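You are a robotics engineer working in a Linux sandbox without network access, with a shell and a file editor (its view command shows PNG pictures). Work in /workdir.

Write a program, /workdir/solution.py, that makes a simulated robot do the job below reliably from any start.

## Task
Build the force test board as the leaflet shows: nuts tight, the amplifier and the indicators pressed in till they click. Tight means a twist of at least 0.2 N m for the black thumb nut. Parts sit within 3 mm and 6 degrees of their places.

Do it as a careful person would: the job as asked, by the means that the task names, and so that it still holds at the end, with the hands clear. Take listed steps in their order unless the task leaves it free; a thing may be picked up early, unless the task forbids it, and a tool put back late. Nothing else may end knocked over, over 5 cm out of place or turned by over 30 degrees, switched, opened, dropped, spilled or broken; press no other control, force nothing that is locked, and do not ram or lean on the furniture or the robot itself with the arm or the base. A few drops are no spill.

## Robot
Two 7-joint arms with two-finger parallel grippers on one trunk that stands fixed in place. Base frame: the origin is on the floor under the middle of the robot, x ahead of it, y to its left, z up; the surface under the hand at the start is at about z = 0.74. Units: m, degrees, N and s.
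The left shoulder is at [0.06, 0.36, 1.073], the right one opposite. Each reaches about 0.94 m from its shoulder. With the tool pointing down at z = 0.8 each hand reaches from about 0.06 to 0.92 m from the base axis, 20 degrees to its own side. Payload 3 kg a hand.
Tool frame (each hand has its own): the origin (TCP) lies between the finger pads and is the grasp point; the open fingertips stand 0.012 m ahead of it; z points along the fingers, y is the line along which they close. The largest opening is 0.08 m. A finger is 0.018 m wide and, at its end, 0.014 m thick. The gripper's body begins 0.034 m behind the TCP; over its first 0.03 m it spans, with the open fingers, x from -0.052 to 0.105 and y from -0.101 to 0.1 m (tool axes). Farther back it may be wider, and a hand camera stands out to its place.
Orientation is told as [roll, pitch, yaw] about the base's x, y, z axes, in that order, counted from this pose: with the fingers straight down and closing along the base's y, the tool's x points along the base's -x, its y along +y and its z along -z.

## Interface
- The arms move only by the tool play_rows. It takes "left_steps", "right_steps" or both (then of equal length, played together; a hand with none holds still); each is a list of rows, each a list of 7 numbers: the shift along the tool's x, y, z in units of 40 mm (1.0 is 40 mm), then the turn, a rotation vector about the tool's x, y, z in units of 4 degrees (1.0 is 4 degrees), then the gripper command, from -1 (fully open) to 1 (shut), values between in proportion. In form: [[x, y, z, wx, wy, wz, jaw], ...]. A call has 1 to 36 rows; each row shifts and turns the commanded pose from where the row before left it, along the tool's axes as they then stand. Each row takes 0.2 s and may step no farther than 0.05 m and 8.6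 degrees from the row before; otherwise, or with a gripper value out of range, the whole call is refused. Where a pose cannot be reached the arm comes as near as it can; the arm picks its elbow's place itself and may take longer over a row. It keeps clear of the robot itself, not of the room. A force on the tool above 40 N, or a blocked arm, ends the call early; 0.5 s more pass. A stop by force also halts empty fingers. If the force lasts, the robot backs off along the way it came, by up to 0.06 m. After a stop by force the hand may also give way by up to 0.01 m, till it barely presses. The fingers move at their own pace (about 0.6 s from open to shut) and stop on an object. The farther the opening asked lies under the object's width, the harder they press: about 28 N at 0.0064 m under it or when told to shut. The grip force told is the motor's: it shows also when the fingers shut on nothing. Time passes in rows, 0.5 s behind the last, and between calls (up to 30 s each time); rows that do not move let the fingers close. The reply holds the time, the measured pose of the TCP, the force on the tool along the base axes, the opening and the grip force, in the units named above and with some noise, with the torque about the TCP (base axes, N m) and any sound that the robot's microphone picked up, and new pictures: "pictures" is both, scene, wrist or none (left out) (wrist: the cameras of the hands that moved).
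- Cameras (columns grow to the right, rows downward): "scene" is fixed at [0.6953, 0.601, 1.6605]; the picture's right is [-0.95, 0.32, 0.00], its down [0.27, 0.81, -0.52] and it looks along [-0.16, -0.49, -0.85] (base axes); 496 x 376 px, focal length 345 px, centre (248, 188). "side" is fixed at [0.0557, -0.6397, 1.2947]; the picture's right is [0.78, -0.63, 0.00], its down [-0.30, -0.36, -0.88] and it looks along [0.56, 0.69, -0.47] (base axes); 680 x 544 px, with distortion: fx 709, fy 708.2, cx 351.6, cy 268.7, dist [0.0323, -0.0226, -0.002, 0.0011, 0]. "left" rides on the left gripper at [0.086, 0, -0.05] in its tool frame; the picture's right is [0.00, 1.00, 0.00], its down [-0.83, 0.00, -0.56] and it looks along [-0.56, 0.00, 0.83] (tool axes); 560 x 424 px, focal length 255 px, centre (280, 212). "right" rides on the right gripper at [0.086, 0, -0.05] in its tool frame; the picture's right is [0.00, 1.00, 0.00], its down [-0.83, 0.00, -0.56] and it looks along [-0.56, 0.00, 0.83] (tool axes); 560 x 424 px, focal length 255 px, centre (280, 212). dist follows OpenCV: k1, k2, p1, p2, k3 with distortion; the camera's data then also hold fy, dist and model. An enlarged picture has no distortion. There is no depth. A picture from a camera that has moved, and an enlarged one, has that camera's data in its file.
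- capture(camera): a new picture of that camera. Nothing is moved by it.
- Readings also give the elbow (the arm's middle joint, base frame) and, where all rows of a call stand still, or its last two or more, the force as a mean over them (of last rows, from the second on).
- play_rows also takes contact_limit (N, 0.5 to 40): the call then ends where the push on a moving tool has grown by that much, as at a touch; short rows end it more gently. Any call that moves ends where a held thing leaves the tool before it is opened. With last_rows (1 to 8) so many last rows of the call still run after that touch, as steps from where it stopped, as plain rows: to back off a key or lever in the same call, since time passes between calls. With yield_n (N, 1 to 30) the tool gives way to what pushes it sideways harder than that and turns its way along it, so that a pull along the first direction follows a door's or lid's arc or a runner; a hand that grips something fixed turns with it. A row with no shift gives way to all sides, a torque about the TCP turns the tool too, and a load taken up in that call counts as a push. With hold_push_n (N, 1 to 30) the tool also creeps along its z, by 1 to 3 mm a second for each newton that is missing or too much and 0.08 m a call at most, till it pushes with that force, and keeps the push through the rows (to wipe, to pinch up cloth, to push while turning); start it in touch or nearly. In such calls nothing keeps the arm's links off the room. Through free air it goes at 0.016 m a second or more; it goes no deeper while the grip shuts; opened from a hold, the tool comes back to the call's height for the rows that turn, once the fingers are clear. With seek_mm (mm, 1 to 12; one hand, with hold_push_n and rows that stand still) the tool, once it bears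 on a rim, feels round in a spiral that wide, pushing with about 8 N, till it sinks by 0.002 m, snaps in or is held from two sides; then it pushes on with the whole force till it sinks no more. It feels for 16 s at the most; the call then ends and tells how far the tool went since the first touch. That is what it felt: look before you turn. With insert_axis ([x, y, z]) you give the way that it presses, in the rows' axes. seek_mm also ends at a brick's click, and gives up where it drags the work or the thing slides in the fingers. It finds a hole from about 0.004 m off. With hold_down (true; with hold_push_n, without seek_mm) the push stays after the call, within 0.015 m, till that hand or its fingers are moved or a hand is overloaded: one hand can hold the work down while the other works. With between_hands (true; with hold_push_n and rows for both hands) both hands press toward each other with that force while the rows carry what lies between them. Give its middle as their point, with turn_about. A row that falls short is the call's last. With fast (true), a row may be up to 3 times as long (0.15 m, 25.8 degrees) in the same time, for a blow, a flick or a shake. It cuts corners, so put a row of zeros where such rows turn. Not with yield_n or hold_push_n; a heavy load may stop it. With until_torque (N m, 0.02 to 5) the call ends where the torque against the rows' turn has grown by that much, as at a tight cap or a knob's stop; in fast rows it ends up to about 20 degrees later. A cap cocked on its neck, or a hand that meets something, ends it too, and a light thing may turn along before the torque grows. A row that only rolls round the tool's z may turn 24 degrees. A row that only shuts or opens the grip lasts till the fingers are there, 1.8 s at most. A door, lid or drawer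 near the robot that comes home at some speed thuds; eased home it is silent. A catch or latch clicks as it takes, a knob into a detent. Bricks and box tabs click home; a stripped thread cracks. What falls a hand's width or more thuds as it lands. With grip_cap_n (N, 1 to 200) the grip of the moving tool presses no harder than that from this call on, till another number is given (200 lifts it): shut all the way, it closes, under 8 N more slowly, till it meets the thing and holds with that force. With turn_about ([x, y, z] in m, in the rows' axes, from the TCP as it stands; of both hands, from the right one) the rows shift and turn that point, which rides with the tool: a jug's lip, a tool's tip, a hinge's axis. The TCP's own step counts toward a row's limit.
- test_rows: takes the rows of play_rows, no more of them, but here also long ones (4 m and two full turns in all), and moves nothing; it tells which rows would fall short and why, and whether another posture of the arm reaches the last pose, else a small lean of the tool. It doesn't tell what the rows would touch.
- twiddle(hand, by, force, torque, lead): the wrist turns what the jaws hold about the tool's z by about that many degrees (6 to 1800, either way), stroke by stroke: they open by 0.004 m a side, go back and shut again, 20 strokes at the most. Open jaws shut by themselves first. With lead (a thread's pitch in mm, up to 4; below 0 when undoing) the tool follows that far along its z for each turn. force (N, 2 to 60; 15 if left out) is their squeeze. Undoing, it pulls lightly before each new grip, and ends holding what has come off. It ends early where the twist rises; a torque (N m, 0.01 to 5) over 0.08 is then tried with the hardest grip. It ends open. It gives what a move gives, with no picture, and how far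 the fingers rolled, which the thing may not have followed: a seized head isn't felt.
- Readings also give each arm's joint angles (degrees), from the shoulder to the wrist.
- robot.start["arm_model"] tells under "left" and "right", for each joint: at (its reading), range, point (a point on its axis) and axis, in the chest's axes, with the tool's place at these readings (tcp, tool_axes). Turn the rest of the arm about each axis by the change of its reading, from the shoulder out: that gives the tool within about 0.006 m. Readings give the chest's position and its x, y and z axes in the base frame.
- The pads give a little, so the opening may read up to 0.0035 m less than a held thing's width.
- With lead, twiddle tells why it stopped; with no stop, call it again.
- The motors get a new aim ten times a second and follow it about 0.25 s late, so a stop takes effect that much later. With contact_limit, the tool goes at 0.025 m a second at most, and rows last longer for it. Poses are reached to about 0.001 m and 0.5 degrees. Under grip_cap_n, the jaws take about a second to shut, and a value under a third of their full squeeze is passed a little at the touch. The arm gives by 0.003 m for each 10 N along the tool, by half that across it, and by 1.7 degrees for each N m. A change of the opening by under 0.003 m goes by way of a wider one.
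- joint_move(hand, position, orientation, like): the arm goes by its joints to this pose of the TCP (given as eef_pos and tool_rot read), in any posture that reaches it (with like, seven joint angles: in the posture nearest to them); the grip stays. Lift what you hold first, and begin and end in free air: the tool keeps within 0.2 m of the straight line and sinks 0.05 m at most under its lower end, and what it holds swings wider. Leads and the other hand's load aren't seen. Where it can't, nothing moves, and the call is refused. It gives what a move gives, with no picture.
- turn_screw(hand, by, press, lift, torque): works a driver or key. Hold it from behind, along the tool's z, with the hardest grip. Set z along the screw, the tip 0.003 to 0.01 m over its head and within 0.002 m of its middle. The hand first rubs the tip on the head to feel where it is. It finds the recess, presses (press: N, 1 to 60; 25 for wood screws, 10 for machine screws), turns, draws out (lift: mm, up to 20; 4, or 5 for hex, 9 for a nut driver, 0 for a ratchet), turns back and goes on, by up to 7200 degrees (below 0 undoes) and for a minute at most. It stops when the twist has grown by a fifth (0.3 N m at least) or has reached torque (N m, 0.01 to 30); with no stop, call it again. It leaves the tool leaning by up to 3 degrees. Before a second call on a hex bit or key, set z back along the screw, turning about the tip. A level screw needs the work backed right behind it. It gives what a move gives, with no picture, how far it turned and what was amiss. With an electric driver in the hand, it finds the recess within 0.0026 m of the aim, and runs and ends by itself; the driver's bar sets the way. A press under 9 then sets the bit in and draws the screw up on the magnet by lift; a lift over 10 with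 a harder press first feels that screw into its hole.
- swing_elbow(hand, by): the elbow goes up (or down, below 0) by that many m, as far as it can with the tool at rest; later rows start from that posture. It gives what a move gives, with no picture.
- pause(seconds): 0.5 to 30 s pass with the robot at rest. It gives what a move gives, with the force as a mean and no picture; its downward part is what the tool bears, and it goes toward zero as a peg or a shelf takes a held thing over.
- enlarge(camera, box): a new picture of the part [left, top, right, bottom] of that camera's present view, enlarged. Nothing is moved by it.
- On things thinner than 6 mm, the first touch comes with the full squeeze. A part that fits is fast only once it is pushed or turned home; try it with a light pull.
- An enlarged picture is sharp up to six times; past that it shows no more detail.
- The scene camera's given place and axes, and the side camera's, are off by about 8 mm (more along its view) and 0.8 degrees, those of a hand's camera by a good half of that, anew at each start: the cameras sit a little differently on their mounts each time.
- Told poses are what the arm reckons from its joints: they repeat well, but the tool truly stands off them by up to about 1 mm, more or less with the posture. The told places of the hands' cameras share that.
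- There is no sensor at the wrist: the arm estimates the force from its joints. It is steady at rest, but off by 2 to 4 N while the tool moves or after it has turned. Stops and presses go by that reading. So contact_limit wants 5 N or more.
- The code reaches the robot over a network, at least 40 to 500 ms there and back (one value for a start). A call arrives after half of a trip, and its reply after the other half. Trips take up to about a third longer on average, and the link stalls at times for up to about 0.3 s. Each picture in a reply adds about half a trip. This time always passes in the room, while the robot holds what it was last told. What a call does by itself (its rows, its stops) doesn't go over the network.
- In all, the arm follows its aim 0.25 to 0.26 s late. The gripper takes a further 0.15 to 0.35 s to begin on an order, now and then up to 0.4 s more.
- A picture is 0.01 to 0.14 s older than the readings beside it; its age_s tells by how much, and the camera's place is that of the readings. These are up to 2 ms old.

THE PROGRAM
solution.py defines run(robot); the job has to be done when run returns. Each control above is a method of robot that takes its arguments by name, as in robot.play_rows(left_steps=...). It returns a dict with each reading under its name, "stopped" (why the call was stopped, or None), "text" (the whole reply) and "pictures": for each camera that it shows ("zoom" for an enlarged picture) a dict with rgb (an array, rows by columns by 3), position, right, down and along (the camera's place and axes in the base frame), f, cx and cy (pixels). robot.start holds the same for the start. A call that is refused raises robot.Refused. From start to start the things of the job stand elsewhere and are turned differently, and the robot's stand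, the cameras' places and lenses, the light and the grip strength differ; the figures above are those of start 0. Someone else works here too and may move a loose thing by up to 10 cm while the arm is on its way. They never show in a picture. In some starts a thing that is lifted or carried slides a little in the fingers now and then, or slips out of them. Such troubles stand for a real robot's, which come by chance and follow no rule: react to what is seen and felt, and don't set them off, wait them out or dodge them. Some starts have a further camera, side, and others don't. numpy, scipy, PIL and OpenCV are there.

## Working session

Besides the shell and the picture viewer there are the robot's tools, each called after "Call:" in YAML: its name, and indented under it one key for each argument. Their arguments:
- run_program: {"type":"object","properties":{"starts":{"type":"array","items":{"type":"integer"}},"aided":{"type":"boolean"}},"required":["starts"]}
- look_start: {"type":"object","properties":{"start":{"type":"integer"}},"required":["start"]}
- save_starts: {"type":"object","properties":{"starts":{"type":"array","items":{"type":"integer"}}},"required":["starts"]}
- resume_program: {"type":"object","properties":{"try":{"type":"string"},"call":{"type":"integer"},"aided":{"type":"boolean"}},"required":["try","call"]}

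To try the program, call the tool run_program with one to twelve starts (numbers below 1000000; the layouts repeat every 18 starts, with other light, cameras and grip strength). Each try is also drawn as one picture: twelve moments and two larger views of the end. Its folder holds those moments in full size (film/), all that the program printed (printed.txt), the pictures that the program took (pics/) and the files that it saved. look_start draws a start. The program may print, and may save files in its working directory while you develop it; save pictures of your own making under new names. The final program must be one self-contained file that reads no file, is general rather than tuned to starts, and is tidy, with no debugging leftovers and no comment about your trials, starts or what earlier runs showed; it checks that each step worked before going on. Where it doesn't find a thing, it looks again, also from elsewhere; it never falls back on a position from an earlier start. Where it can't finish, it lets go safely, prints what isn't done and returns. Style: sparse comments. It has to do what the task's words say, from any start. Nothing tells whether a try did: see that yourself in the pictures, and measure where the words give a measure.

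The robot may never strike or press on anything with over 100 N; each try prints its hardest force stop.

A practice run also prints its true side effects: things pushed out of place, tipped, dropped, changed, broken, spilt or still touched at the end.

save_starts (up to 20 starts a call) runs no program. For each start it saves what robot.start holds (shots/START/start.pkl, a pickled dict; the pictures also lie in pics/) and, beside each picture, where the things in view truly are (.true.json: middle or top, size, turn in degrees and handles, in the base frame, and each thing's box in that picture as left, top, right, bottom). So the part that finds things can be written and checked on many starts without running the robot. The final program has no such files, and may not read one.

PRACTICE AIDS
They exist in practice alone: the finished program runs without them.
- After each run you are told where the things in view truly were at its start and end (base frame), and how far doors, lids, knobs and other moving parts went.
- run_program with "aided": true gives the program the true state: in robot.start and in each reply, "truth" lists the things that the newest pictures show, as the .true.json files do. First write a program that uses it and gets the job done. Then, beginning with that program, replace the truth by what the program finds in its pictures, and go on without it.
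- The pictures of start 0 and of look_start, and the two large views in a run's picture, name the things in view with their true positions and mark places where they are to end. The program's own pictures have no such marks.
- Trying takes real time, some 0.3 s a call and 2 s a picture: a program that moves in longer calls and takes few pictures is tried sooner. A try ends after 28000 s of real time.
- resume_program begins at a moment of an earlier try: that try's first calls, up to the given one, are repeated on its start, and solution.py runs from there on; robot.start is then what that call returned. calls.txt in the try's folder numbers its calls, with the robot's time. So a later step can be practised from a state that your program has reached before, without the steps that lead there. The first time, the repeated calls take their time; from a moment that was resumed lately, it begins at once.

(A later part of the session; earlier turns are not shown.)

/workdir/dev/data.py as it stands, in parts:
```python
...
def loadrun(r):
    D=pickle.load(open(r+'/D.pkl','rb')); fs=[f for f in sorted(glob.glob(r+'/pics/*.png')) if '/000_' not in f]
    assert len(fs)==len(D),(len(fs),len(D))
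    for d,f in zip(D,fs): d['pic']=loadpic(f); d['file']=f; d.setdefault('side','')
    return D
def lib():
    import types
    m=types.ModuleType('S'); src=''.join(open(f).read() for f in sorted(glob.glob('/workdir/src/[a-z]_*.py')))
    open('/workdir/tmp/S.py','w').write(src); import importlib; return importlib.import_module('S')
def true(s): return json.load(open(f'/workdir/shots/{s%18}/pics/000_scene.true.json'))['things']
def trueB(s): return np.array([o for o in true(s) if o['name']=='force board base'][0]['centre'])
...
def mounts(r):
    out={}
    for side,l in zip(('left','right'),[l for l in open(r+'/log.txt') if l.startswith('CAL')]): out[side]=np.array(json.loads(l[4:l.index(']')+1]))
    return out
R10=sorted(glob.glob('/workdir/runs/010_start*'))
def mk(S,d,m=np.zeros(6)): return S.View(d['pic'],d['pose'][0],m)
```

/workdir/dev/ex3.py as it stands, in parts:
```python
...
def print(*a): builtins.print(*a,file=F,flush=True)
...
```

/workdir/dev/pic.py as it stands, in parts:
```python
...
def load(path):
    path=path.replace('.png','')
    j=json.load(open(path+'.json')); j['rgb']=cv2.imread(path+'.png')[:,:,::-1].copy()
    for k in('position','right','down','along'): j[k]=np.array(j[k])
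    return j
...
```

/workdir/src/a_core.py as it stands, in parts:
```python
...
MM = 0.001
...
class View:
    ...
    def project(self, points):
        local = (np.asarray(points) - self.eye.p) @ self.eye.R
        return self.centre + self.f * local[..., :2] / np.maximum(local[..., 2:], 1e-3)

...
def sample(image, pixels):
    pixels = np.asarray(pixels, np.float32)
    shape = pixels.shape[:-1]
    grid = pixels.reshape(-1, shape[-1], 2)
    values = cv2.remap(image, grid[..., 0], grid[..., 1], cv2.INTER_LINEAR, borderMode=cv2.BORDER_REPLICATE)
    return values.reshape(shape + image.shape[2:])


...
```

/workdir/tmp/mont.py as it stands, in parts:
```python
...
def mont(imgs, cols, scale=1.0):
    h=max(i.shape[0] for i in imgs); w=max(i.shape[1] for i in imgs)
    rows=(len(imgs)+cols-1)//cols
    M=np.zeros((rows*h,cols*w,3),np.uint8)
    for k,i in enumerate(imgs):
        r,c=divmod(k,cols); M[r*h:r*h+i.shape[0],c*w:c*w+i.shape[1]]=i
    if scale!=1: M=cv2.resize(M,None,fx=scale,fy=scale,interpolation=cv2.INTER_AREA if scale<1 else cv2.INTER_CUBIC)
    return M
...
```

```bash
cd /workdir && cat dev/ex5.py dev/ex6.py dev/t_part.py dev/t_cal.py dev/t_dim.py tmp/mont.py
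```

```text
def run(robot):
    T=robot.start
    L,Rr=Arm(robot,'left'),Arm(robot,'right')
    park=lambda A:Pose(vec(0.40,A.sign*0.46,1.06),tool_axes(0))
    def tr(name):
        return truth(robot.capture(camera='scene'),name)
    def st(tag,A): dbg(tag,'t',A.reply['time'],A.pose.p,'F',A.force,'w',A.width,A.reply['stopped'],extra(A.reply))
    L.move(park(L)); Rr.move(park(Rr))
    B=np.array(truth(T,'force board base')[0]['centre']); B[2]=0
    def fresh(o):
        c=tr(o['name']); 
        return min(c,key=lambda k:norm(np.array(k['centre'])-o['centre'])) if c else o
    def pick(A,o,dz,yaw,w):
        for _ in range(3):
            p=np.array(o['centre']); A.set_opening(w)
            A.move(A.aim.at_height(max(0.9,A.aim.p[2])),Pose(vec(p[0],p[1],0.9),tool_axes(yaw)),Pose(p+[0,0,0.05],tool_axes(yaw)))
            A.hold(); c=truth(robot.capture(camera=A.side),o['name'])
            o2=min(c,key=lambda k:norm(np.array(k['centre'])-o['centre'])) if c else fresh(o)
            if norm(np.array(o2['centre'])-p)<0.002: break
            o=o2
        A.move(Pose(p+[0,0,dz],tool_axes(yaw)),contact_limit=10); A.grip(0); st('grip '+o['name'],A)
        A.move(A.aim.at_height(0.88))
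    def held(A,name):
        A.hold(); c=truth(robot.capture(camera=A.side),name)
        c=c or tr(name)
        if not c: dbg('  no truth'); return np.zeros(3),None
        o=min(c,key=lambda k:norm(np.array(k['centre'])-A.pose.p)); dbg('  held',o,A.pose.p)
        return np.array(o['centre'])-A.pose.p,o
    def over(A,p,yaw,name,z):
        A.move(Pose(vec(p[0],p[1],0.88),tool_axes(yaw)),Pose(vec(p[0],p[1],z),tool_axes(yaw)))
        d,o=held(A,name); A.move(Pose(vec(p[0]-d[0],p[1]-d[1],z),tool_axes(yaw))); return d,o
    all_=T['truth']
    amp=[o for o in all_ if 'amp' in o['name']][0]; dbg(amp)
    if amp['tilt']==0:
        A=Rr; pick(A,amp,0.010,wrap(amp['yaw']*2)/2,0.05)
        d,o=over(A,B,90,amp['name'],0.805)
        A.move(A.aim.at_height(0.775),contact_limit=6); st('amp down',A)
        for f in (5,10,15,20,28):
            A.hold(5,hold_push_n=f); st('amp push %d'%f,A); held(A,amp['name'])
            if A.heard('click'): break
        A.grip(0.045); A.move(A.aim.at_height(0.9)); A.move(park(A)); dbg(tr(amp['name']))
    A=L
    for name,w,dz in(('rubber damper',0.055,0.009),('load cell',0.05,0.006),('brass spacer',0.04,0.0095)):
        for s,o in zip((-1,1),[o for o in all_ if o['name']==name]):
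            pick(A,o,dz,0,w); over(A,B+[0,s*0.095,0],0,name,0.845)
            ok=A.move(A.aim.at_height(0.815),contact_limit=8); st('ring',A)
            if not ok and A.pose.p[2]>0.82: A.hold(2,hold_push_n=8,seek_mm=4); st('seek',A)
            A.grip(w); A.move(A.aim.at_height(0.9))
    o=truth(T,'white lamp panel')[0]; pick(A,o,0.002,-90,0.075)
    d,o=over(A,B,-90,o['name'],0.84)
    ok=A.move(A.aim.at_height(0.795),contact_limit=8); st('panel',A); held(A,o['name'])
    if A.pose.p[2]>0.81: A.hold(2,hold_push_n=8,seek_mm=4); st('seek',A); held(A,o['name'])
    A.grip(0.075); A.move(A.aim.at_height(0.9),park(A))
    dbg(truth(robot.capture(camera='scene')))
    A=Rr
    for s,o in zip((-1,1),[o for o in all_ if 'nut' in o['name']]):
        pick(A,o,0.0075,0,0.045); over(A,B+[0,s*0.095,0],0,o['name'],0.845)
        ok=A.move(A.aim.at_height(0.81),contact_limit=6); st('nut',A); held(A,o['name'])
        A.zoom(A.pose.p,0.03)
        for k in range(5):
            try: A.read(robot.twiddle(hand=A.side,by=1800,lead=1.25,torque=0.3)); A.aim=A.pose; st('twiddle',A); held(A,o['name'])
            except robot.Refused as e: dbg(e); break
            if 'twist' in A.reply['text']: break
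        A.set_opening(0.045); A.hold(); A.move(A.aim.at_height(0.9))
    holes=[(-12,0),(-12,54),(12,27),(12,-27),(-12,-54)]
    inds=sorted([o for o in all_ if 'ind' in o['name']],key=lambda o:o['name'])
    for h,o in zip(holes,inds):
        if o['tilt']: continue
        pick(A,o,0.009,90,0.03); over(A,B+vec(*h,0)*MM,90,o['name'],0.833)
        ok=A.move(A.aim.at_height(0.81),contact_limit=5); st('ind',A); held(A,o['name'])
        for f in (5,10,15,20,28):
            if A.heard('click'): break
            A.hold(5,hold_push_n=f); st('ind push %d'%f,A); c=A.heard('click'); held(A,o['name'])
            if c: break
        A.grip(0.03); A.move(A.aim.at_height(0.9))
    A.move(park(A))
    dbg(truth(robot.capture(camera='scene')))
def run(robot):
    T=robot.start; arms=[Arm(robot,'left'),Arm(robot,'right')]; D=[]
    B=np.array(truth(T,'force board base')[0]['centre']); B[2]=0
    def rec(tag,A,v,**k):
        D.append(dict(tag=tag,side=A.side,n=len(D),pose=tuple(A.pose),width=A.width,**k)); pickle.dump(D,open('D.pkl','wb'))
        dbg(tag,A.side,'t',A.reply['time'],A.reply['stopped'],A.pose.p,(A.pose.p-A.aim.p)*1e3); return v
    def st(tag,A): dbg(tag,'t',A.reply['time'],A.pose.p,'F',A.force,'w',A.width,extra(A.reply))
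    park=lambda A:Pose(vec(0.36,A.sign*0.50,1.10),tool_axes(0))
    def framed(A,G,pts):
        l=(G@Pose(CAMERA_AT,CAMERA_AXES.T)).inverse().map(pts); px=PICTURE_SIZE/2+A.focal*l[:,:2]/l[:,2:]
        return (px>15).all() and (px<[545,282]).all()
    def spots(A,pts,dist,yaws,pitches):
        c=np.mean(pts,0)
        for yaw,pitch in itertools.product(yaws,pitches):
            R=tool_axes(yaw,pitch)
            for u,v in itertools.product((0,-.25,.25,-.5,.5),(-.15,-.4,.1)):
                ray=R@unit(vec(u,v,1)@CAMERA_AXES); G=Pose(c-dist*ray-R@CAMERA_AT,R)
                if G.p[2]>0.9 and G.p[0]<B[0]+.17 and G.p[1]>B[1]-.36 and framed(A,G,pts) and A.reaches(G,0.96): yield G,ray,u*u+(v+.15)**2
    arms[1].move(park(arms[1]))
    for A in arms:
        for dy in (0.38,0.23,0.08):
            G=Pose(B+[0.0,A.sign*dy,1.04 if A.sign<0 and dy>.3 else 1.0],tool_axes(0,4))
            while not A.reaches(G,0.96): G=G.shifted(0.01*unit((A.shoulder-G.p)*[1,1,0]))
            A.move(G); rec('survey',A,A.look())
        pts=np.array([B+[x,y,0.77] for x in(0.097,0.153) for y in(-0.12,0.12)])
        C=list(spots(A,pts,0.27,range(-90,91,15),range(-25,46,10)))
        got=[min(C,key=lambda c:c[2]+np.sum((c[0].R-tool_axes(0,10))**2))]
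        def far(a,b): return np.radians(angle(a.axis,b.axis))**2*3+np.sum((a.R-b.R)**2)/2*0.5
        while len(got)<5: got.append(max(C,key=lambda c:min(far(c[0],g[0]) for g in got)-c[2]))
        got.sort(key=lambda c:lean_and_yaw(c[0].R)[1]); V=[]
        for G,_,_ in got:
            A.move(G); V.append(rec('cal',A,A.zoom(pts,0.006))); dbg('   ',lean_and_yaw(G.R)[1],angle(G.axis,-UP))
        A.mount,P,res=calibrate(V,Pose(B+[.125,0,.766],np.eye(3))); dbg('CAL',A.mount,P.p-B,res)
        A.set_opening(0.02); A.move(Pose(B+[-0.1,A.sign*0.05,0.95],tool_axes(0))); rec('fingers',A,A.zoom(A.pose.p,0.03)); A.set_opening(0.08)
        pts=np.array([B+[x,y,z] for x,z in((-0.04,.76),(0.04,.76),(0,.823)) for y in(-0.125,0.125)])
        C=list(spots(A,pts,0.27,range(-60,61,15),range(-5,26,10)))
        for w in(vec(-.3,.4,-1),vec(-.3,-.4,-1),vec(-.8,0,-1)):
            G=min(C,key=lambda c:angle(c[1],w)+.1*abs(lean_and_yaw(c[0].R)[1]))[0]; A.move(G); rec('base',A,A.zoom(pts,0.004))
        mine=[o for o in truth(T) if o['name'] not in('force board base','white lamp panel') and (o['centre'][1]>0.5*B[1]+0.0)==(A.sign>0)]
        mine.sort(key=lambda o:-A.sign*o['centre'][1])
        for k,o in enumerate(mine):
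            if o['tilt']==0 and 'ampl' not in o['name'] and 'nut' not in o['name'] and k%4: continue
            p=np.array(o['centre']); r=0.036 if 'ampl' in o['name'] else 0.028
            C=list(spots(A,np.array([p+r*w for w in spokes(6)]),0.22,range(-90,91,30),(-15,0,15,30))); got=[]
            for j in range(3):
                got.append(min(C,key=lambda c:abs(angle(c[1],-UP)-35)*.7+.1*abs(lean_and_yaw(c[0].R)[1])+sum(max(0,50-angle(c[1],g[1])) for g in got)))
                A.move(got[-1][0]); rec('part',A,A.zoom(p,r),o=o)
        A.move(A.aim.at_height(1.05),park(A))
    o=truth(T,'green amplifier')[0]
    if o['tilt']==0 and o['centre'][1]>B[1]-.38:
        A=arms[1]; p=np.array(o['centre']); R=tool_axes(wrap(o['yaw']*2)/2); A.set_opening(0.05)
        A.move(Pose(vec(p[0],p[1],1.0),R),Pose(p+[0,0,0.05],R)); rec('pre',A,A.zoom(p,0.036),o=o)
        A.move(Pose(p+[0,0,0.011],R),contact_limit=10); A.grip(0); st('grip',A); A.move(A.aim.at_height(0.9))
        L=arms[0]; A.move(Pose(B+[-0.1,-0.05,0.95],tool_axes(0))); rec('hand',A,A.zoom(A.pose.p,0.036))
        L.move(Pose(B+[-0.1,0.22,0.9],tool_axes(-90,-25))); rec('other',L,L.zoom(A.pose.p,0.036)); L.move(park(L))
        A.move(Pose(B+[0,0,0.9],tool_axes(90)),Pose(B+[0,0,0.805],tool_axes(90))); rec('hand',A,A.zoom(A.pose.p-[0,0,0.015],0.04))
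        h=truth(A.robot.capture(camera='right'),'green amplifier')[0]; dbg(h); D.append(dict(tag='x')); d=(np.array(h['centre'])-B)*[1,1,0]
        A.move(A.aim.shifted(-d)); A.move(A.aim.at_height(0.775),contact_limit=6); st('amp down',A)
        if A.pose.p[2]>0.791: A.hold(2,hold_push_n=8,seek_mm=3); st('seek',A)
        for f in (5,10,15,20,28):
            if A.heard('heard'): break
            A.hold(5,hold_push_n=f); st('amp push %d'%f,A)
        A.grip(0.045); A.move(A.aim.at_height(0.9)); rec('done',A,A.zoom(B+[0,0,0.78],0.04)); A.move(park(A))
import sys,time; sys.path.insert(0,'/workdir/dev')
from data import *
S=lib(); np.set_printoptions(precision=1,suppress=True,linewidth=200)
from S import *
M=pickle.load(open('/workdir/tmp/mounts.pkl','rb')); rng=np.random.default_rng(0)
SH={'damper':DAMPER_SHAPE,'cell':CELL_SHAPE,'spacer':SPACER_SHAPE,'nut':NUT_SHAPE,'indicator':LAMP_SHAPE,'amplifier':AMPLIFIER_SHAPE}
def axes(top):
    out=[]
    for t in range(0,top+1,30):
        n=max(1,round(10*np.sin(np.radians(t))))
        out+=[rotation(w*np.radians(t)) for w in spokes(n)]
    return out
ims=[]
only=sys.argv[1:] 
for s in range(18,24):
    D=loadrun(f'/workdir/runs/007_start{s}'); P=[d for d in D if d['tag']=='part']
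    for a,b in zip(P[::2],P[1::2]):
        o=a['o']; k=o['name'].split()[-1]; c=np.array(o['centre'])
        if only and k not in only: continue
        V=[mk(S,d,M[s,d['side']]) for d in(a,b)]
        if not all(v.inside(v.project(c),40) for v in V): continue
        t=time.time(); seed=c+rng.normal(size=3)*3*MM
        Rs=axes(90 if k in('damper','cell','spacer') else 180)
        if k=='amplifier': poses=[Pose(seed,R@turn(UP,y)) for R in Rs for y in range(0,180,30)]
        else: poses=[Pose(seed+w*6*MM,R) for R in Rs for w in(*spokes(5),0*UP)]
        F=fit(SH[k],V,poses,stiffness(30,90)); f=F[0]
        other=[g for g in F if angle(g.pose.axis,f.pose.axis)>15 and (k not in('damper','cell','spacer') or angle(g.pose.axis,f.pose.axis)<165)]
        ax=f.pose.axis; tilt=angle(ax,UP)
        if k in('damper','cell','spacer'): tilt=min(tilt,180-tilt)
        cc=f.pose.p-(3.5*MM*ax if k=='amplifier' else 0)
        bad=abs(tilt-o['tilt'])>5 or norm(cc-c)>0.004
        print(s,a['n'],k,'tilt %d/%.1f'%(o['tilt'],tilt),(cc-c)*1e3,'score %.2f'%f.score,'2nd %.2f'%(other[0].score if other else 0),'%.1fs'%(time.time()-t),'BAD' if bad else '')
        if bad or only: ims+=[draw(S,v,SH[k],f.pose,edges=True)[40:-40,90:-90] for v in V]
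if ims: cv2.imwrite('/workdir/tmp/m.png',mont(ims[:20],5,1))
import sys,time; sys.path.insert(0,'/workdir/dev')
from data import *
S=lib(); np.set_printoptions(precision=2,suppress=True,linewidth=200)
from S import *
out={}; ims=[]; data=[]
for r in R10:
    D=loadrun(r); s=int(r[-2:]); B=trueB(s)
    for side in('left','right'):
        sv=[d for d in D if d['side']==side and d['tag']=='survey']
        first=[find_panel(mk(S,d,np.zeros(6)),0.77) for d in sv]
        V=[mk(S,d,np.zeros(6)) for d in D if d['side']==side and d['tag']=='cal']
        P=[f for f in first if f][0]
        m,P2=calibrate(V,P,mk(S,sv[0]))
        V=[mk(S,d,m) for d in D if d['side']==side and d['tag']=='base']
        b=fit(BASE_SHAPE,V,[P2@Pose(vec(-0.125,0,-0.006),np.eye(3))],stiffness(10,(0.05,0.05,3)),fine=0.6)[0]
        print(s,side,[int(bool(f)) for f in first],'d',(m[:3]-mounts(r)[side][:3])*1e3,np.degrees(m[3:]-mounts(r)[side][3:]),'panel',(P2.p-[B[0]+.125,B[1],.766])*1e3,'%.2f'%heading(P2.R[:,0]),'base',(b.pose.p-[B[0],B[1],.760])*1e3,'%.2f s%.2f'%(heading(b.pose.R[:,0]),b.score))
        out[s,side]=m; data+=[([v],b.pose) for v in V[:2]]
pickle.dump(out,open('/workdir/tmp/mounts.pkl','wb'))
import sys,time; sys.path.insert(0,'/workdir/dev')
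from data import *
S=lib(); np.set_printoptions(precision=2,suppress=True,linewidth=200)
from S import *
M=pickle.load(open('/workdir/tmp/mounts.pkl','rb'))
def axes(top):
    out=[]
    for t in range(0,top+1,30):
        n=max(1,round(10*np.sin(np.radians(t))))
        out+=[rotation(w*np.radians(t)) for w in spokes(n)]
    return out
MK={'amplifier':(lambda x,y,z:Shape(block((x,y,z),12.5-z,spacing=4)),[14.5,25.5,9.5]),
 'indicator':(lambda r,zb,zs,h,rs,re:Shape(dome(r,zs,h),barrel(r,np.linspace(zb+1,zs-1,4)),rim(r,zb,-1),barrel(rs,np.linspace(-9,zb-1,3)),rim(re,-11,-1,count=10),plates=[(zb,r,r,2)]),[6.9,-3.5,6,5,3.7,2.8]),
 'nut':(lambda r,zt,zb,b,rc:Shape(rim(r,zt,1),rim(r,zb,-1),barrel(r,(-0.5,4.5)),rim(b,zt,1,hole=True),rim(rc,-7,-1),barrel(rc,[-5]),rim(b,-7,-1,hole=True),plates=[(zb,r,r,2)]),[13.8,6.4,-2.5,4.4,8.8]),
 'damper':(lambda r,h,b:Shape(*washer(r,h,b)),[19,4.5,4.5]),'spacer':(lambda r,h,b:Shape(*washer(r,h,b)),[12,4,4.6]),
 'cell':(lambda r,h,b,z:Shape(*washer(r,h,b),rim(r,z,0),rim(r,-z,0)),[17,7.5,4.5,4])}
for k,(make,x) in MK.items():
    x=np.array(x,float); data=[]
    for r in R10:
        s=int(r[-2:]); D=loadrun(r); P=[d for d in D if d['tag']=='part']
        for a,b,e in zip(P[::3],P[1::3],P[2::3]):
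            o=a['o']; c=np.array(o['centre'])
            if o['name'].split()[-1]!=k: continue
            V=[mk(S,d,M[s,d['side']]) for d in(a,b,e)]
            if not all(v.inside(v.project(c),40) for v in V): continue
            t=o['tilt']; Rs=[rotation(w*np.radians(t)) for w in spokes(12 if 0<t<180 else 1)]
            if k=='amplifier': Rs=[R@turn(UP,o['yaw']+90) for R in Rs]
            F=fit(make(*x),V,[Pose(c,R) for R in Rs],stiffness(2,5),reach=3)
            F=[f for f in F if abs(angle(f.pose.axis,UP)-t)<8]
            if F: data.append((V,F[0].pose,c))
    data=data[:12]
    def score(x,show=False):
        sh=make(*x); F=[fit(sh,V,[p],stiffness(3,5),reach=1.2,fine=0.3)[0] for V,p,c in data]
        if show: print('   ',np.array([f.score for f in F]),'dz',np.array([f.pose.p[2]-d[2][2] for f,d in zip(F,data)])*1e3)
        return np.mean([f.score for f in F])
    best=score(x)
    for st in(0.5,0.5,0.25,0.12):
        for i in range(len(x)):
            for sg in(1,-1):
                y=x.copy(); y[i]+=sg*st; v=score(y)
                if v>best: best,x=v,y; break
    print(k,len(data),x,best); score(x,True)
import sys, pickle, numpy as np, cv2
def mont(imgs, cols, scale=1.0):
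    h=max(i.shape[0] for i in imgs); w=max(i.shape[1] for i in imgs)
    rows=(len(imgs)+cols-1)//cols
    M=np.zeros((rows*h,cols*w,3),np.uint8)
    for k,i in enumerate(imgs):
        r,c=divmod(k,cols); M[r*h:r*h+i.shape[0],c*w:c*w+i.shape[1]]=i
    if scale!=1: M=cv2.resize(M,None,fx=scale,fy=scale,interpolation=cv2.INTER_AREA if scale<1 else cv2.INTER_CUBIC)
    return M
if __name__=='__main__':
    out=sys.argv[1]; cols=int(sys.argv[2]); sc=float(sys.argv[3])
    cv2.imwrite(out,mont([cv2.imread(f) for f in sys.argv[4:]],cols,sc))
```

View /workdir/start0/pics/000_scene.png

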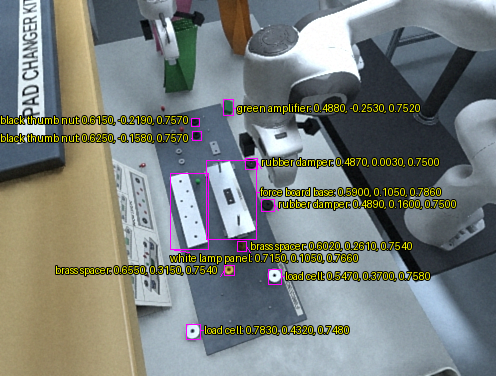

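```bash
cd /workdir && python3 -c "
import json,numpy as np
for s in range(18):
    T=json.load(open(f'shots/{s}/pics/000_scene.true.json'))['things']
    if s==0:
        for o in T: print({k:v for k,v in o.items() if k!='box'})
"
```

```text
{'name': 'rubber damper', 'centre': [0.487, 0.003, 0.75], 'size': [0.038, 0.038, 0.01], 'yaw': 37.0, 'tilt': 16, 'foot_top_z': [0.738, 0.762]}
{'name': 'load cell', 'centre': [0.547, 0.37, 0.758], 'size': [0.034, 0.034, 0.016], 'yaw': -56.0, 'tilt': 0, 'foot_top_z': [0.75, 0.766]}
{'name': 'brass spacer', 'centre': [0.602, 0.261, 0.754], 'size': [0.024, 0.024, 0.009], 'yaw': -75.0, 'tilt': 0, 'foot_top_z': [0.75, 0.759]}
{'name': 'rubber damper', 'centre': [0.489, 0.16, 0.75], 'size': [0.038, 0.038, 0.01], 'yaw': -1.0, 'tilt': 17, 'foot_top_z': [0.74, 0.761]}
{'name': 'load cell', 'centre': [0.783, 0.432, 0.748], 'size': [0.034, 0.034, 0.016], 'yaw': 74.0, 'tilt': 0, 'foot_top_z': [0.74, 0.756]}
{'name': 'brass spacer', 'centre': [0.655, 0.315, 0.754], 'size': [0.024, 0.024, 0.009], 'yaw': -109.0, 'tilt': 0, 'foot_top_z': [0.75, 0.759]}
{'name': 'white lamp panel', 'centre': [0.715, 0.105, 0.766], 'size': [0.24, 0.055, 0.008], 'yaw': -90.0, 'tilt': 0, 'foot_top_z': [0.762, 0.77]}
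{'name': 'black thumb nut', 'centre': [0.615, -0.219, 0.757], 'size': [0.027, 0.027, 0.014], 'yaw': -158.0, 'tilt': 0, 'foot_top_z': [0.75, 0.764]}
{'name': 'black thumb nut', 'centre': [0.625, -0.158, 0.757], 'size': [0.027, 0.027, 0.014], 'yaw': -88.0, 'tilt': 0, 'foot_top_z': [0.75, 0.764]}
{'name': 'green amplifier', 'centre': [0.488, -0.253, 0.752], 'size': [0.052, 0.03, 0.025], 'yaw': 75.0, 'tilt': 28, 'foot_top_z': [0.734, 0.77]}
{'name': 'red indicator', 'centre': [0.666, -0.195, 0.761], 'size': [0.014, 0.014, 0.022], 'yaw': -98.0, 'tilt': 0, 'foot_top_z': [0.75, 0.772]}
{'name': 'red indicator', 'centre': [0.741, -0.171, 0.761], 'size': [0.014, 0.014, 0.022], 'yaw': 137.0, 'tilt': 0, 'foot_top_z': [0.75, 0.772]}
{'name': 'green indicator', 'centre': [0.665, 0.024, 0.761], 'size': [0.014, 0.014, 0.022], 'yaw': 151.0, 'tilt': 0, 'foot_top_z': [0.75, 0.772]}
{'name': 'red indicator', 'centre': [0.707, -0.321, 0.751], 'size': [0.014, 0.014, 0.022], 'yaw': -130.0, 'tilt': 0, 'foot_top_z': [0.74, 0.762]}
{'name': 'red indicator', 'centre': [0.818, -0.103, 0.747], 'size': [0.014, 0.014, 0.022], 'yaw': -86.0, 'tilt': 90, 'foot_top_z': [0.737, 0.757]}
{'name': 'force board base', 'centre': [0.59, 0.105, 0.786], 'size': [0.25, 0.08, 0.073], 'yaw': -90.0, 'tilt': 0, 'foot_top_z': [0.75, 0.823]}
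```

```bash
cd /workdir && python3 -c "
import json,numpy as np
ab={'rubber damper':'D','load cell':'C','brass spacer':'S','black thumb nut':'N','green amplifier':'A','red indicator':'r','green indicator':'g'}
for s in range(18):
    T=json.load(open(f'shots/{s}/pics/000_scene.true.json'))['things']
    B=np.array([o for o in T if o['name']=='force board base'][0]['centre'])
    L=[]
    for o in sorted(T,key=lambda o:o['name']):
        if o['name'] in ab:
            c=np.array(o['centre']); L.append('%s(%d,%d,%d%s)'%(ab[o['name']],round((c[0]-B[0])*1e3),round((c[1]-B[1])*1e3),round(c[2]*1e3-740),' t%d'%o['tilt'] if o['tilt'] else ''))
    print(s,B[:2],' '.join(L))
"
```

```text
0 [0.59  0.105] N(25,-324,17) N(35,-263,17) S(12,156,14) S(65,210,14) A(-102,-358,12 t28) g(75,-81,21) C(-43,265,18) C(193,327,8) r(76,-300,21) r(151,-276,21) r(117,-426,11) r(228,-208,7 t90) D(-103,-102,10 t16) D(-101,55,10 t17)
1 [0.64  0.105] N(169,-288,17) N(-52,-302,17) S(18,291,14) S(216,393,4) A(52,-422,12) g(-77,-138,21) C(91,386,18) C(191,250,13 t19) r(-103,-369,11) r(-54,-445,7 t90) r(187,55,7 t90) r(157,-431,11) D(58,164,15) D(-92,43,12 t24)
2 [ 0.64  -0.145] N(186,-19,9 t19) N(-73,-397,12 t52) S(-162,352,4) S(-50,188,14) A(-95,-317,18 t37) g(-63,-93,21) C(164,284,18) C(193,378,8) r(-141,-214,7 t90) r(34,-449,7 t90) r(49,-272,21) r(191,-83,11) D(-128,415,5) D(46,334,15)
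3 [0.64  0.055] N(140,-323,17) N(169,-386,17) S(33,309,14) S(120,398,10 t33) A(-51,-233,22) g(32,-217,21) C(-9,239,18) C(-103,35,8) r(73,-95,21) r(53,-278,21) r(62,-58,21) r(187,-234,11) D(-98,298,11 t19) D(144,335,15)
4 [0.64  0.055] N(215,-304,7) N(70,-212,17) S(171,332,14) S(-43,444,4) A(-1,-425,12) g(-83,-166,21) C(107,396,16 t32) C(-61,222,18) r(185,5,11) r(57,-268,21) r(-190,26,7 t90) r(-141,-376,7 t90) D(-59,162,15) D(125,249,15)
5 [0.64  0.205] N(-109,-102,7) N(211,-383,7 t180) S(179,427,4) S(85,-7,14) A(-44,-178,22) g(73,-206,21) C(0,395,16 t34) C(-90,246,16 t34) r(4,-440,11) r(-44,-359,21) r(120,-313,21) r(-31,-404,11) D(100,212,15) D(-72,82,15)
6 [0.64  0.105] N(-109,-111,7) N(141,-436,7) S(-74,306,14) S(-109,62,4) A(-87,-264,17 t19) g(189,-262,11) C(39,263,18) C(103,410,8) r(155,-332,21) r(10,-422,11) r(207,-15,11 t146) r(96,-361,21) D(76,103,15) D(134,148,15)
7 [0.59  0.155] N(24,-382,17) N(-73,-277,17) S(-96,204,12 t90) S(249,347,4) A(168,-219,18 t18) g(190,-148,7 t90) C(47,248,18) C(131,385,18) r(37,-224,21) r(194,-293,11) r(134,-404,11) r(45,-434,11) D(-26,368,15) D(-96,267,11 t20)
8 [0.59  0.105] N(189,-401,7) N(36,-240,17) S(54,329,14) S(-34,162,14) A(-78,-173,22) g(43,-437,11) C(78,398,15 t28) C(53,280,18) r(47,-192,21) r(99,-441,7 t90) r(-61,-11,21) r(-52,-384,21) D(169,228,15) D(78,42,15)
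9 [0.59  0.055] N(-96,-369,10 t19) N(55,-234,17) S(-127,164,4) S(14,276,14) A(-112,-243,12 t28) g(-6,-385,21) C(174,289,18) C(171,385,18) r(-98,23,11) r(19,-183,21) r(-39,-223,21) r(-4,-351,21) D(-111,291,5) D(97,393,14 t30)
10 [0.59  0.005] N(143,-226,17) N(-24,-240,17) S(102,174,14) S(-12,377,14) A(80,-261,22 t28) g(-195,-342,7 t90) C(60,402,14 t22) C(122,304,18) r(187,-356,11) r(69,-410,11) r(59,-115,21) r(144,-354,21) D(160,174,15) D(-91,354,13 t26)
11 [0.59  0.105] N(183,-293,12 t48) N(165,-188,17) S(57,286,14) S(76,353,14) A(-101,-382,15 t90) g(-15,-411,11) C(-28,381,18) C(-74,272,18) r(18,-261,21) r(-67,-168,21) r(-67,-96,21) r(193,-345,11) D(185,267,11 t21) D(153,202,15)
12 [0.59  0.205] N(-43,-157,17) N(128,-426,7) S(70,387,14) S(59,310,14) A(179,-336,17 t19) g(58,-178,21) C(-75,181,18) C(195,301,8) r(77,-107,21) r(-63,-249,21) r(57,-349,21) r(34,-405,11) D(-89,-48,13 t28) D(-161,166,5)
13 [0.59  0.205] N(191,-256,7) N(73,-427,7) S(113,359,14) S(69,109,14) A(-113,55,12 t28) g(-52,-366,21) C(41,417,8) C(171,328,18) r(63,-266,21) r(0,-437,11) r(-84,-205,21) r(-68,-418,11) D(-79,150,15) D(-71,218,15)
14 [0.64  0.105] N(-101,17,7) N(-1,-441,7) S(191,327,4) S(30,367,14) A(-92,-404,12 t28) g(51,-439,11) C(-59,342,18) C(-104,167,8) r(49,-357,21) r(72,-60,21) r(189,-344,11) r(157,-369,21) D(-128,-121,5) D(31,280,15)
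15 [0.59  0.105] N(141,-193,17) N(87,-387,17) S(218,273,4) S(136,308,14) A(-86,-175,17 t20) g(87,-432,11) C(-103,190,13 t17) C(189,333,13 t20) r(-107,-229,11) r(-66,-230,21) r(190,-55,11) r(224,-234,11) D(34,165,15) D(-89,45,13 t29)
16 [0.59  0.105] N(-47,-427,7) N(-72,-87,17) S(50,362,14) S(185,105,10 t28) A(-21,-368,22) g(187,-177,11) C(4,291,18) C(202,306,8) r(25,-439,11) r(-69,-167,21) r(49,-216,21) r(-104,-26,11) D(-114,198,5) D(116,237,15)
17 [0.64  0.055] N(-27,-428,7) N(125,-430,7) S(94,363,14) S(-19,379,14) A(44,-411,12 t27) g(-3,-350,21) C(164,312,18) C(-53,191,18) r(144,-264,21) r(-94,-121,11) r(26,-286,21) r(193,-159,11) D(-63,332,15) D(75,211,15)
```

```bash
cd /workdir && rm -f tmp/m.png && python3 -c "
import sys; sys.path.insert(0,'dev')
from data import *
ims=[]
for r in (R10[0],R10[3]):
    D=loadrun(r)
    ims+=[d['pic']['rgb'][:,:,::-1] for d in D if d['tag']=='survey']
cv2.imwrite('tmp/m.png',mont(ims,3,1))
"
```

```text
(no output)
```

View /workdir/tmp/m.png

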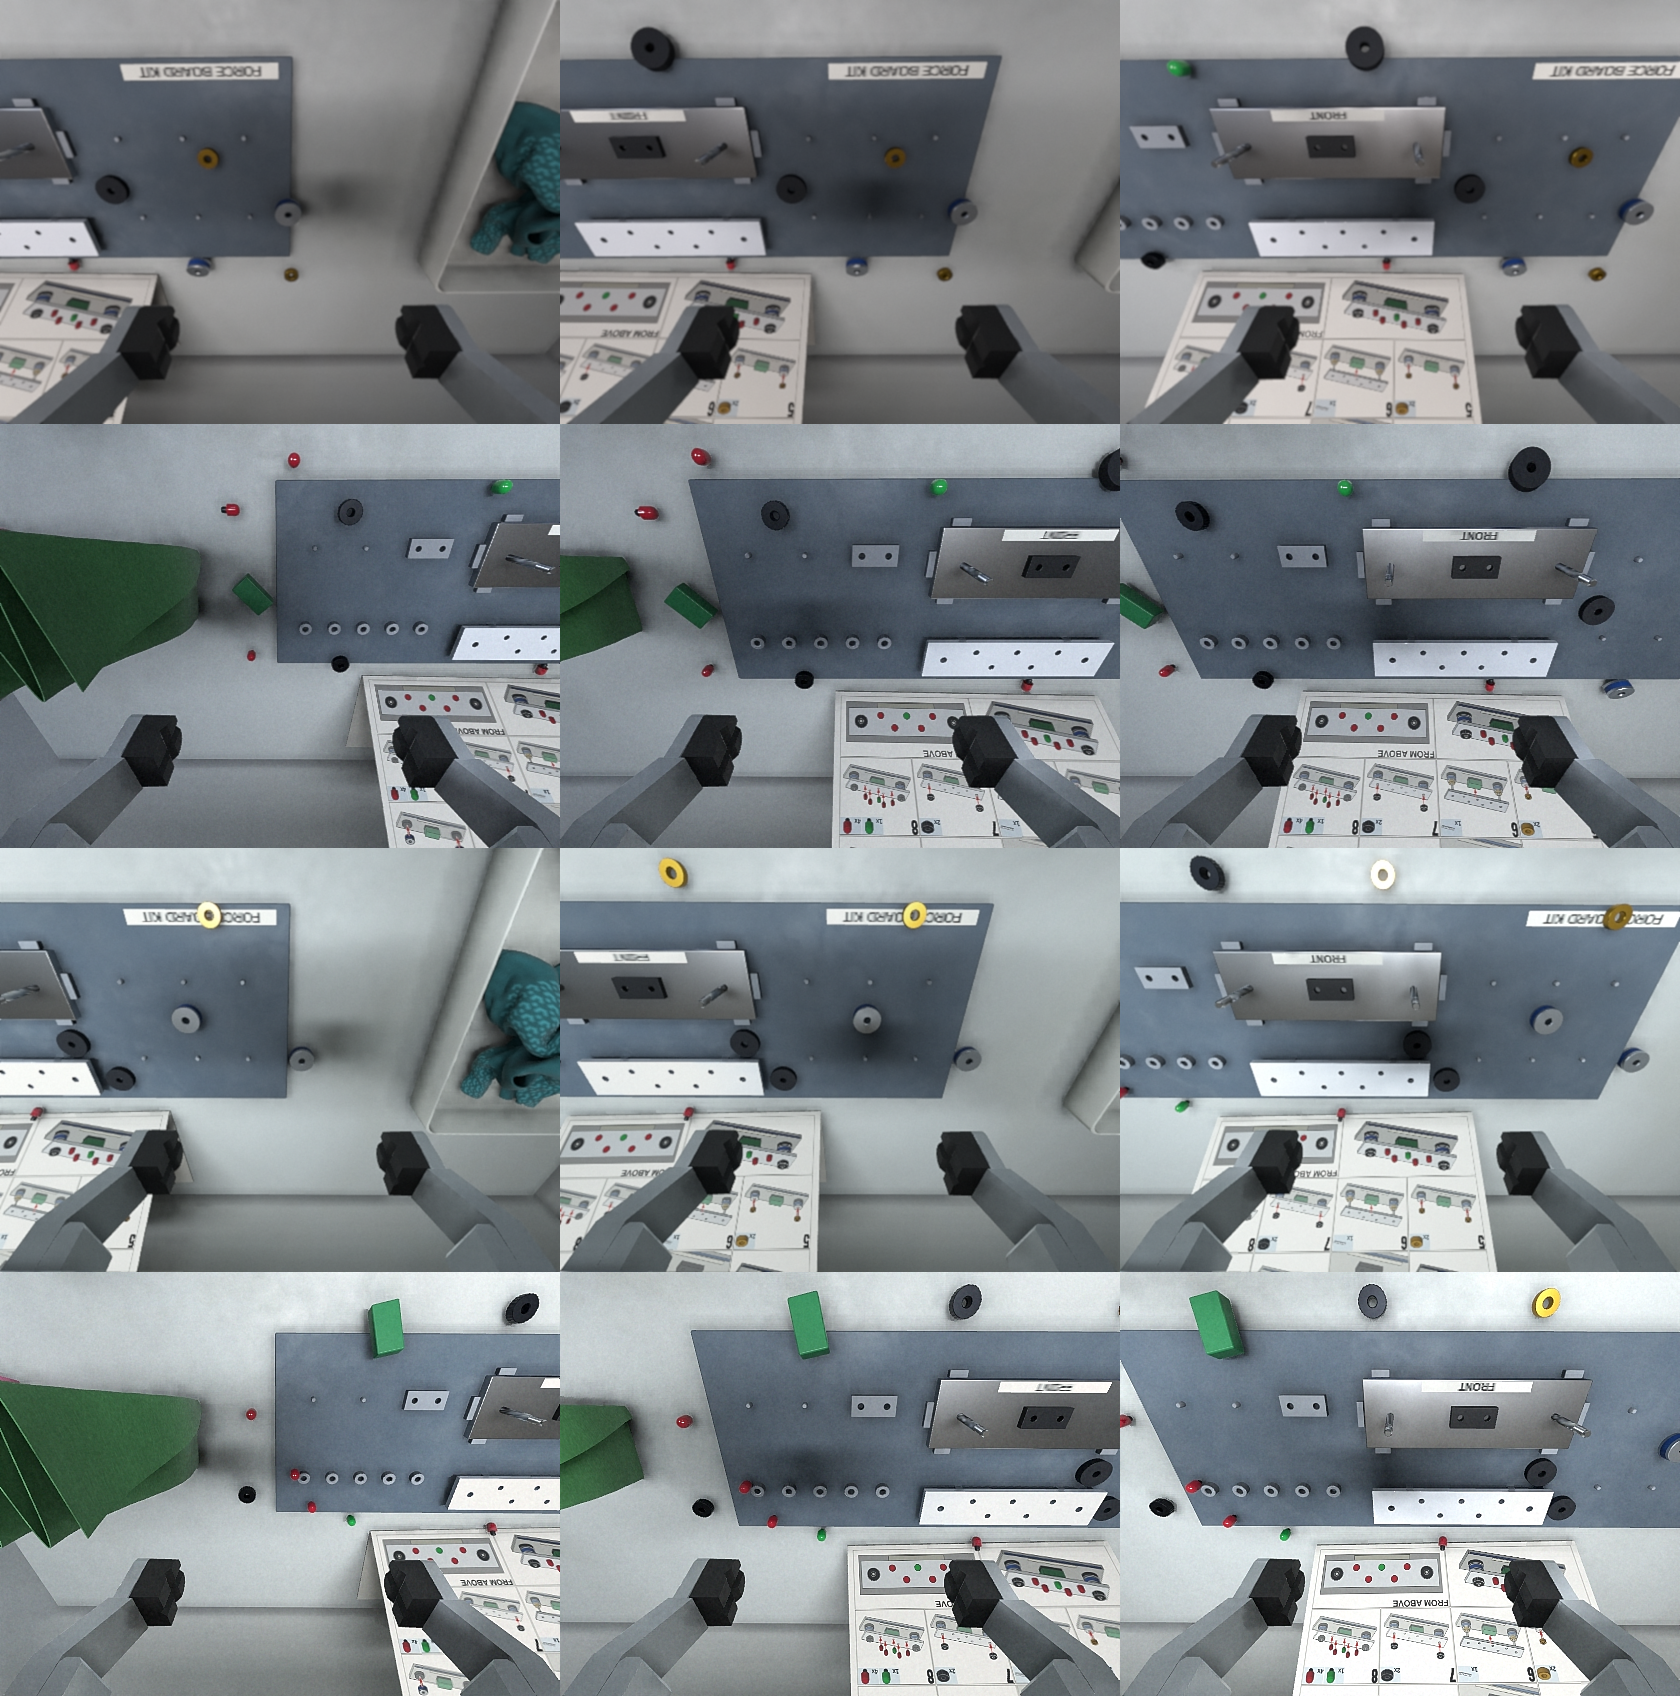

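```bash
cd /workdir && cat > dev/t_ortho.py <<'E'
import sys,time; sys.path.insert(0,'/workdir/dev')
from data import *
S=lib(); from S import *
M=pickle.load(open('/workdir/tmp/mounts.pkl','rb'))
r=R10[int(sys.argv[1])]; s=int(r[-2:]); D=loadrun(r); B=trueB(s); z=float(sys.argv[2])
k=2
xs=np.arange(-110,260,1/k); ys=np.arange(-420,420,1/k)
P=np.stack([*np.meshgrid(xs*MM+B[0],ys*MM+B[1],indexing='ij'),np.full((len(xs),len(ys)),z)],-1)
out=[]
for idx in ((0,3),(2,5)):
    sv=[d for d in D if d['tag']=='survey']; im=np.zeros(P.shape,np.uint8)
    for i in idx:
        d=sv[i]; v=mk(S,d,M[s,d['side']]); o=sample(v.rgb,v.project(P)); m=(ys>0)==(d['side']=='left'); im[:,m]=o[:,m]
    im=np.uint8(255*(im/255.)**0.7)[:,:,::-1].copy()
    for x in range(-100,260,50): cv2.putText(im,str(x),(0,(x+110)*k),0,0.4,(0,255,255)); im[(x+110)*k,::6]=(0,255,255)
    for y in range(-400,420,50): cv2.putText(im,str(y),((y+420)*k,10),0,0.4,(0,255,255)); im[::6,(y+420)*k]=(0,255,255)
    out.append(im)
cv2.imwrite('/workdir/tmp/m.png',np.vstack(out))
E
rm -f tmp/m.png; python3 dev/t_ortho.py 3 0.75
```

```text
(no output)
```

View /workdir/tmp/m.png

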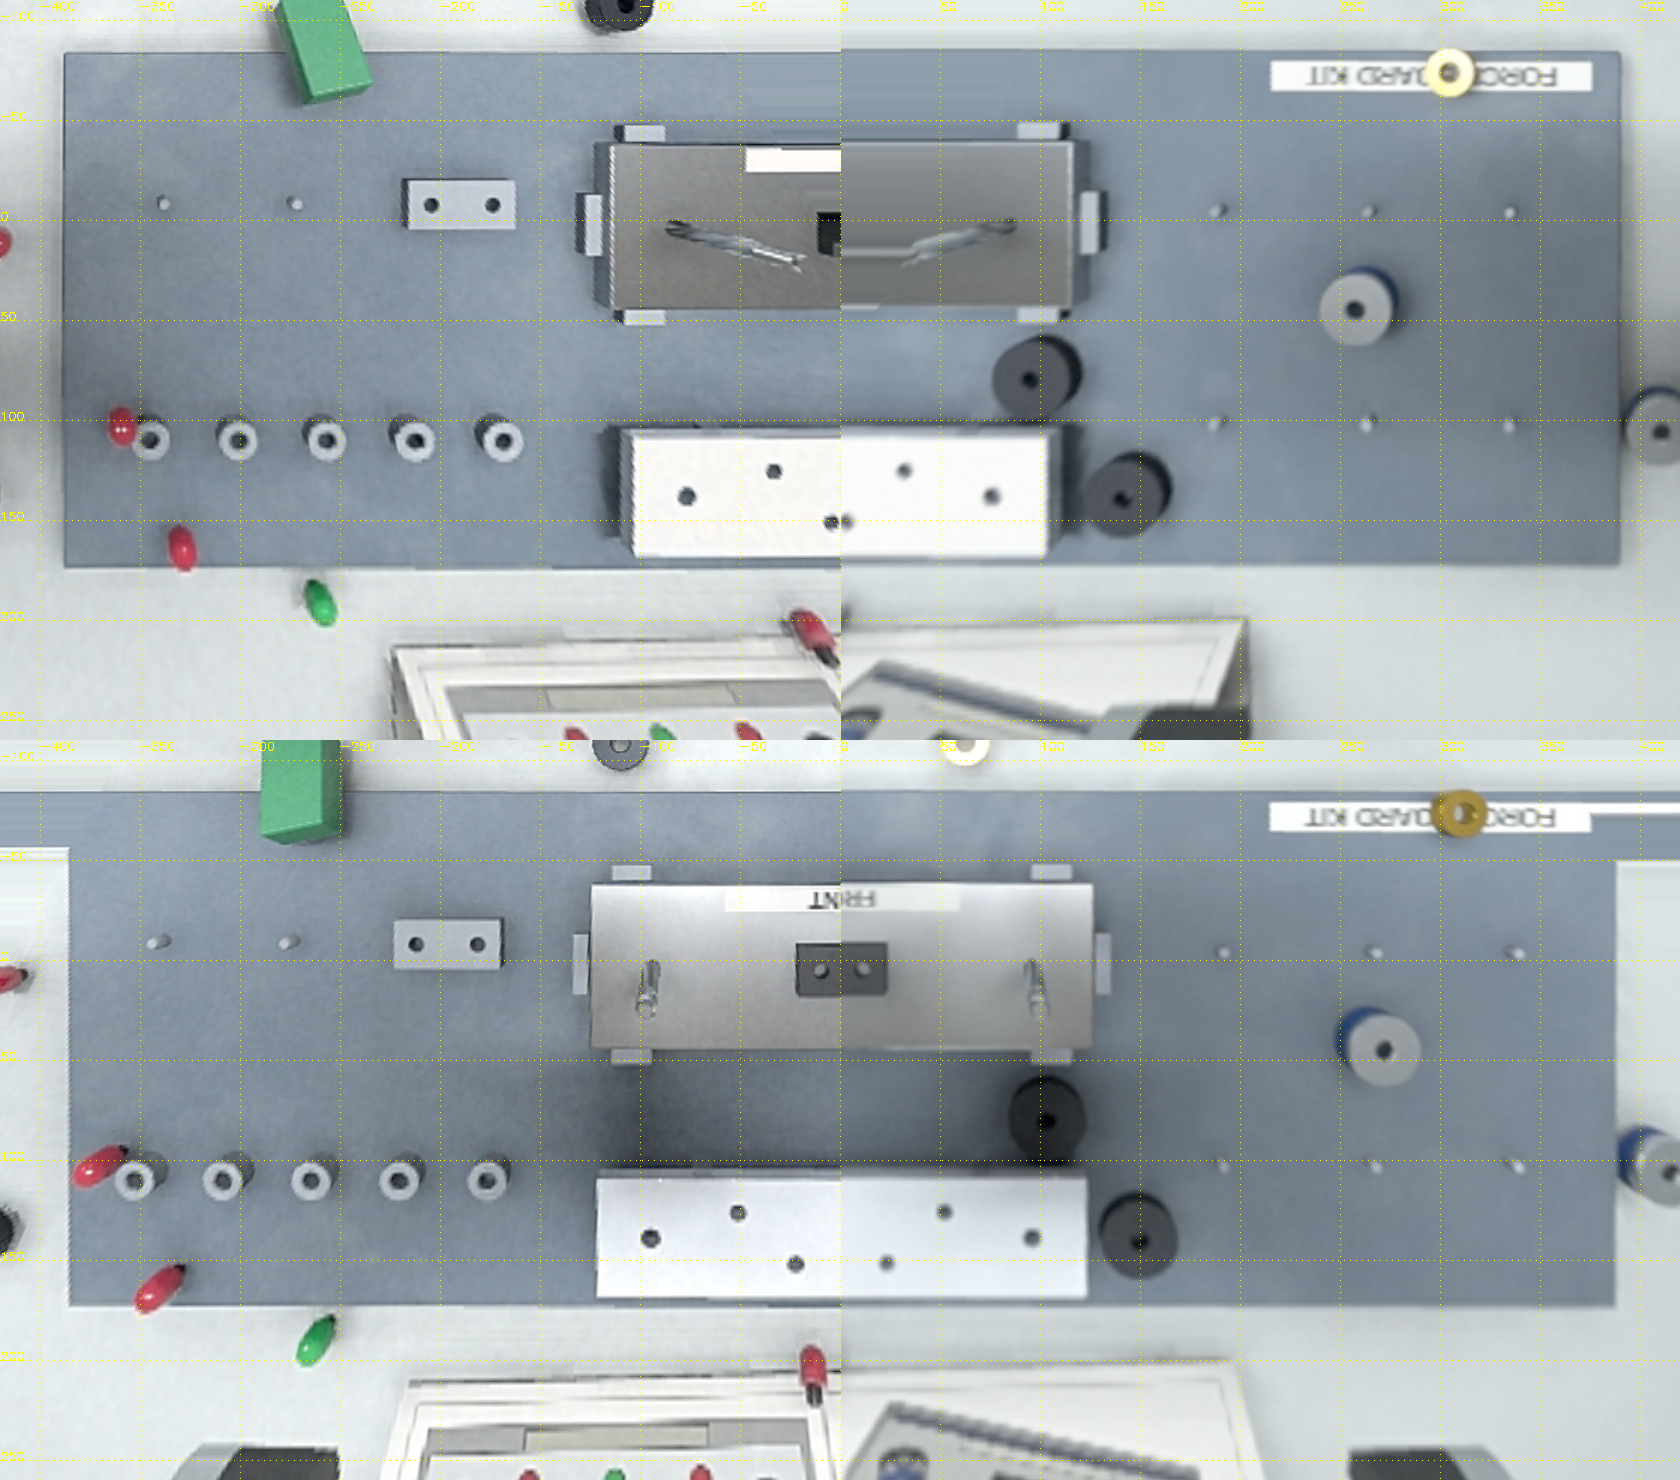

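```bash
cd /workdir && cat > dev/t_nap.py <<'E'
import sys,time; sys.path.insert(0,'/workdir/dev')
from data import *
S=lib(); from S import *
ims=[]
for s in (0,1,2,5):
    for c in ('side','right'):
        f=f'/workdir/shots/{s}/pics/000_{c}.png'
        if os.path.exists(f): ims.append(cv2.resize(cv2.imread(f),(560,424)))
cv2.imwrite('/workdir/tmp/m.png',mont(ims[:6],3,1))
E
rm -f tmp/m.png; python3 dev/t_nap.py; ls start0/pics shots/0/pics | head -40
```

```text
shots/0/pics:
000_left.json
000_left.png
000_left.true.json
000_right.json
000_right.png
000_right.true.json
000_scene.json
000_scene.png
000_scene.true.json
000_side.json
000_side.png
000_side.true.json

start0/pics:
000_left.json
000_left.png
000_right.json
000_right.png
000_scene.json
000_scene.png
000_side.json
000_side.png
```

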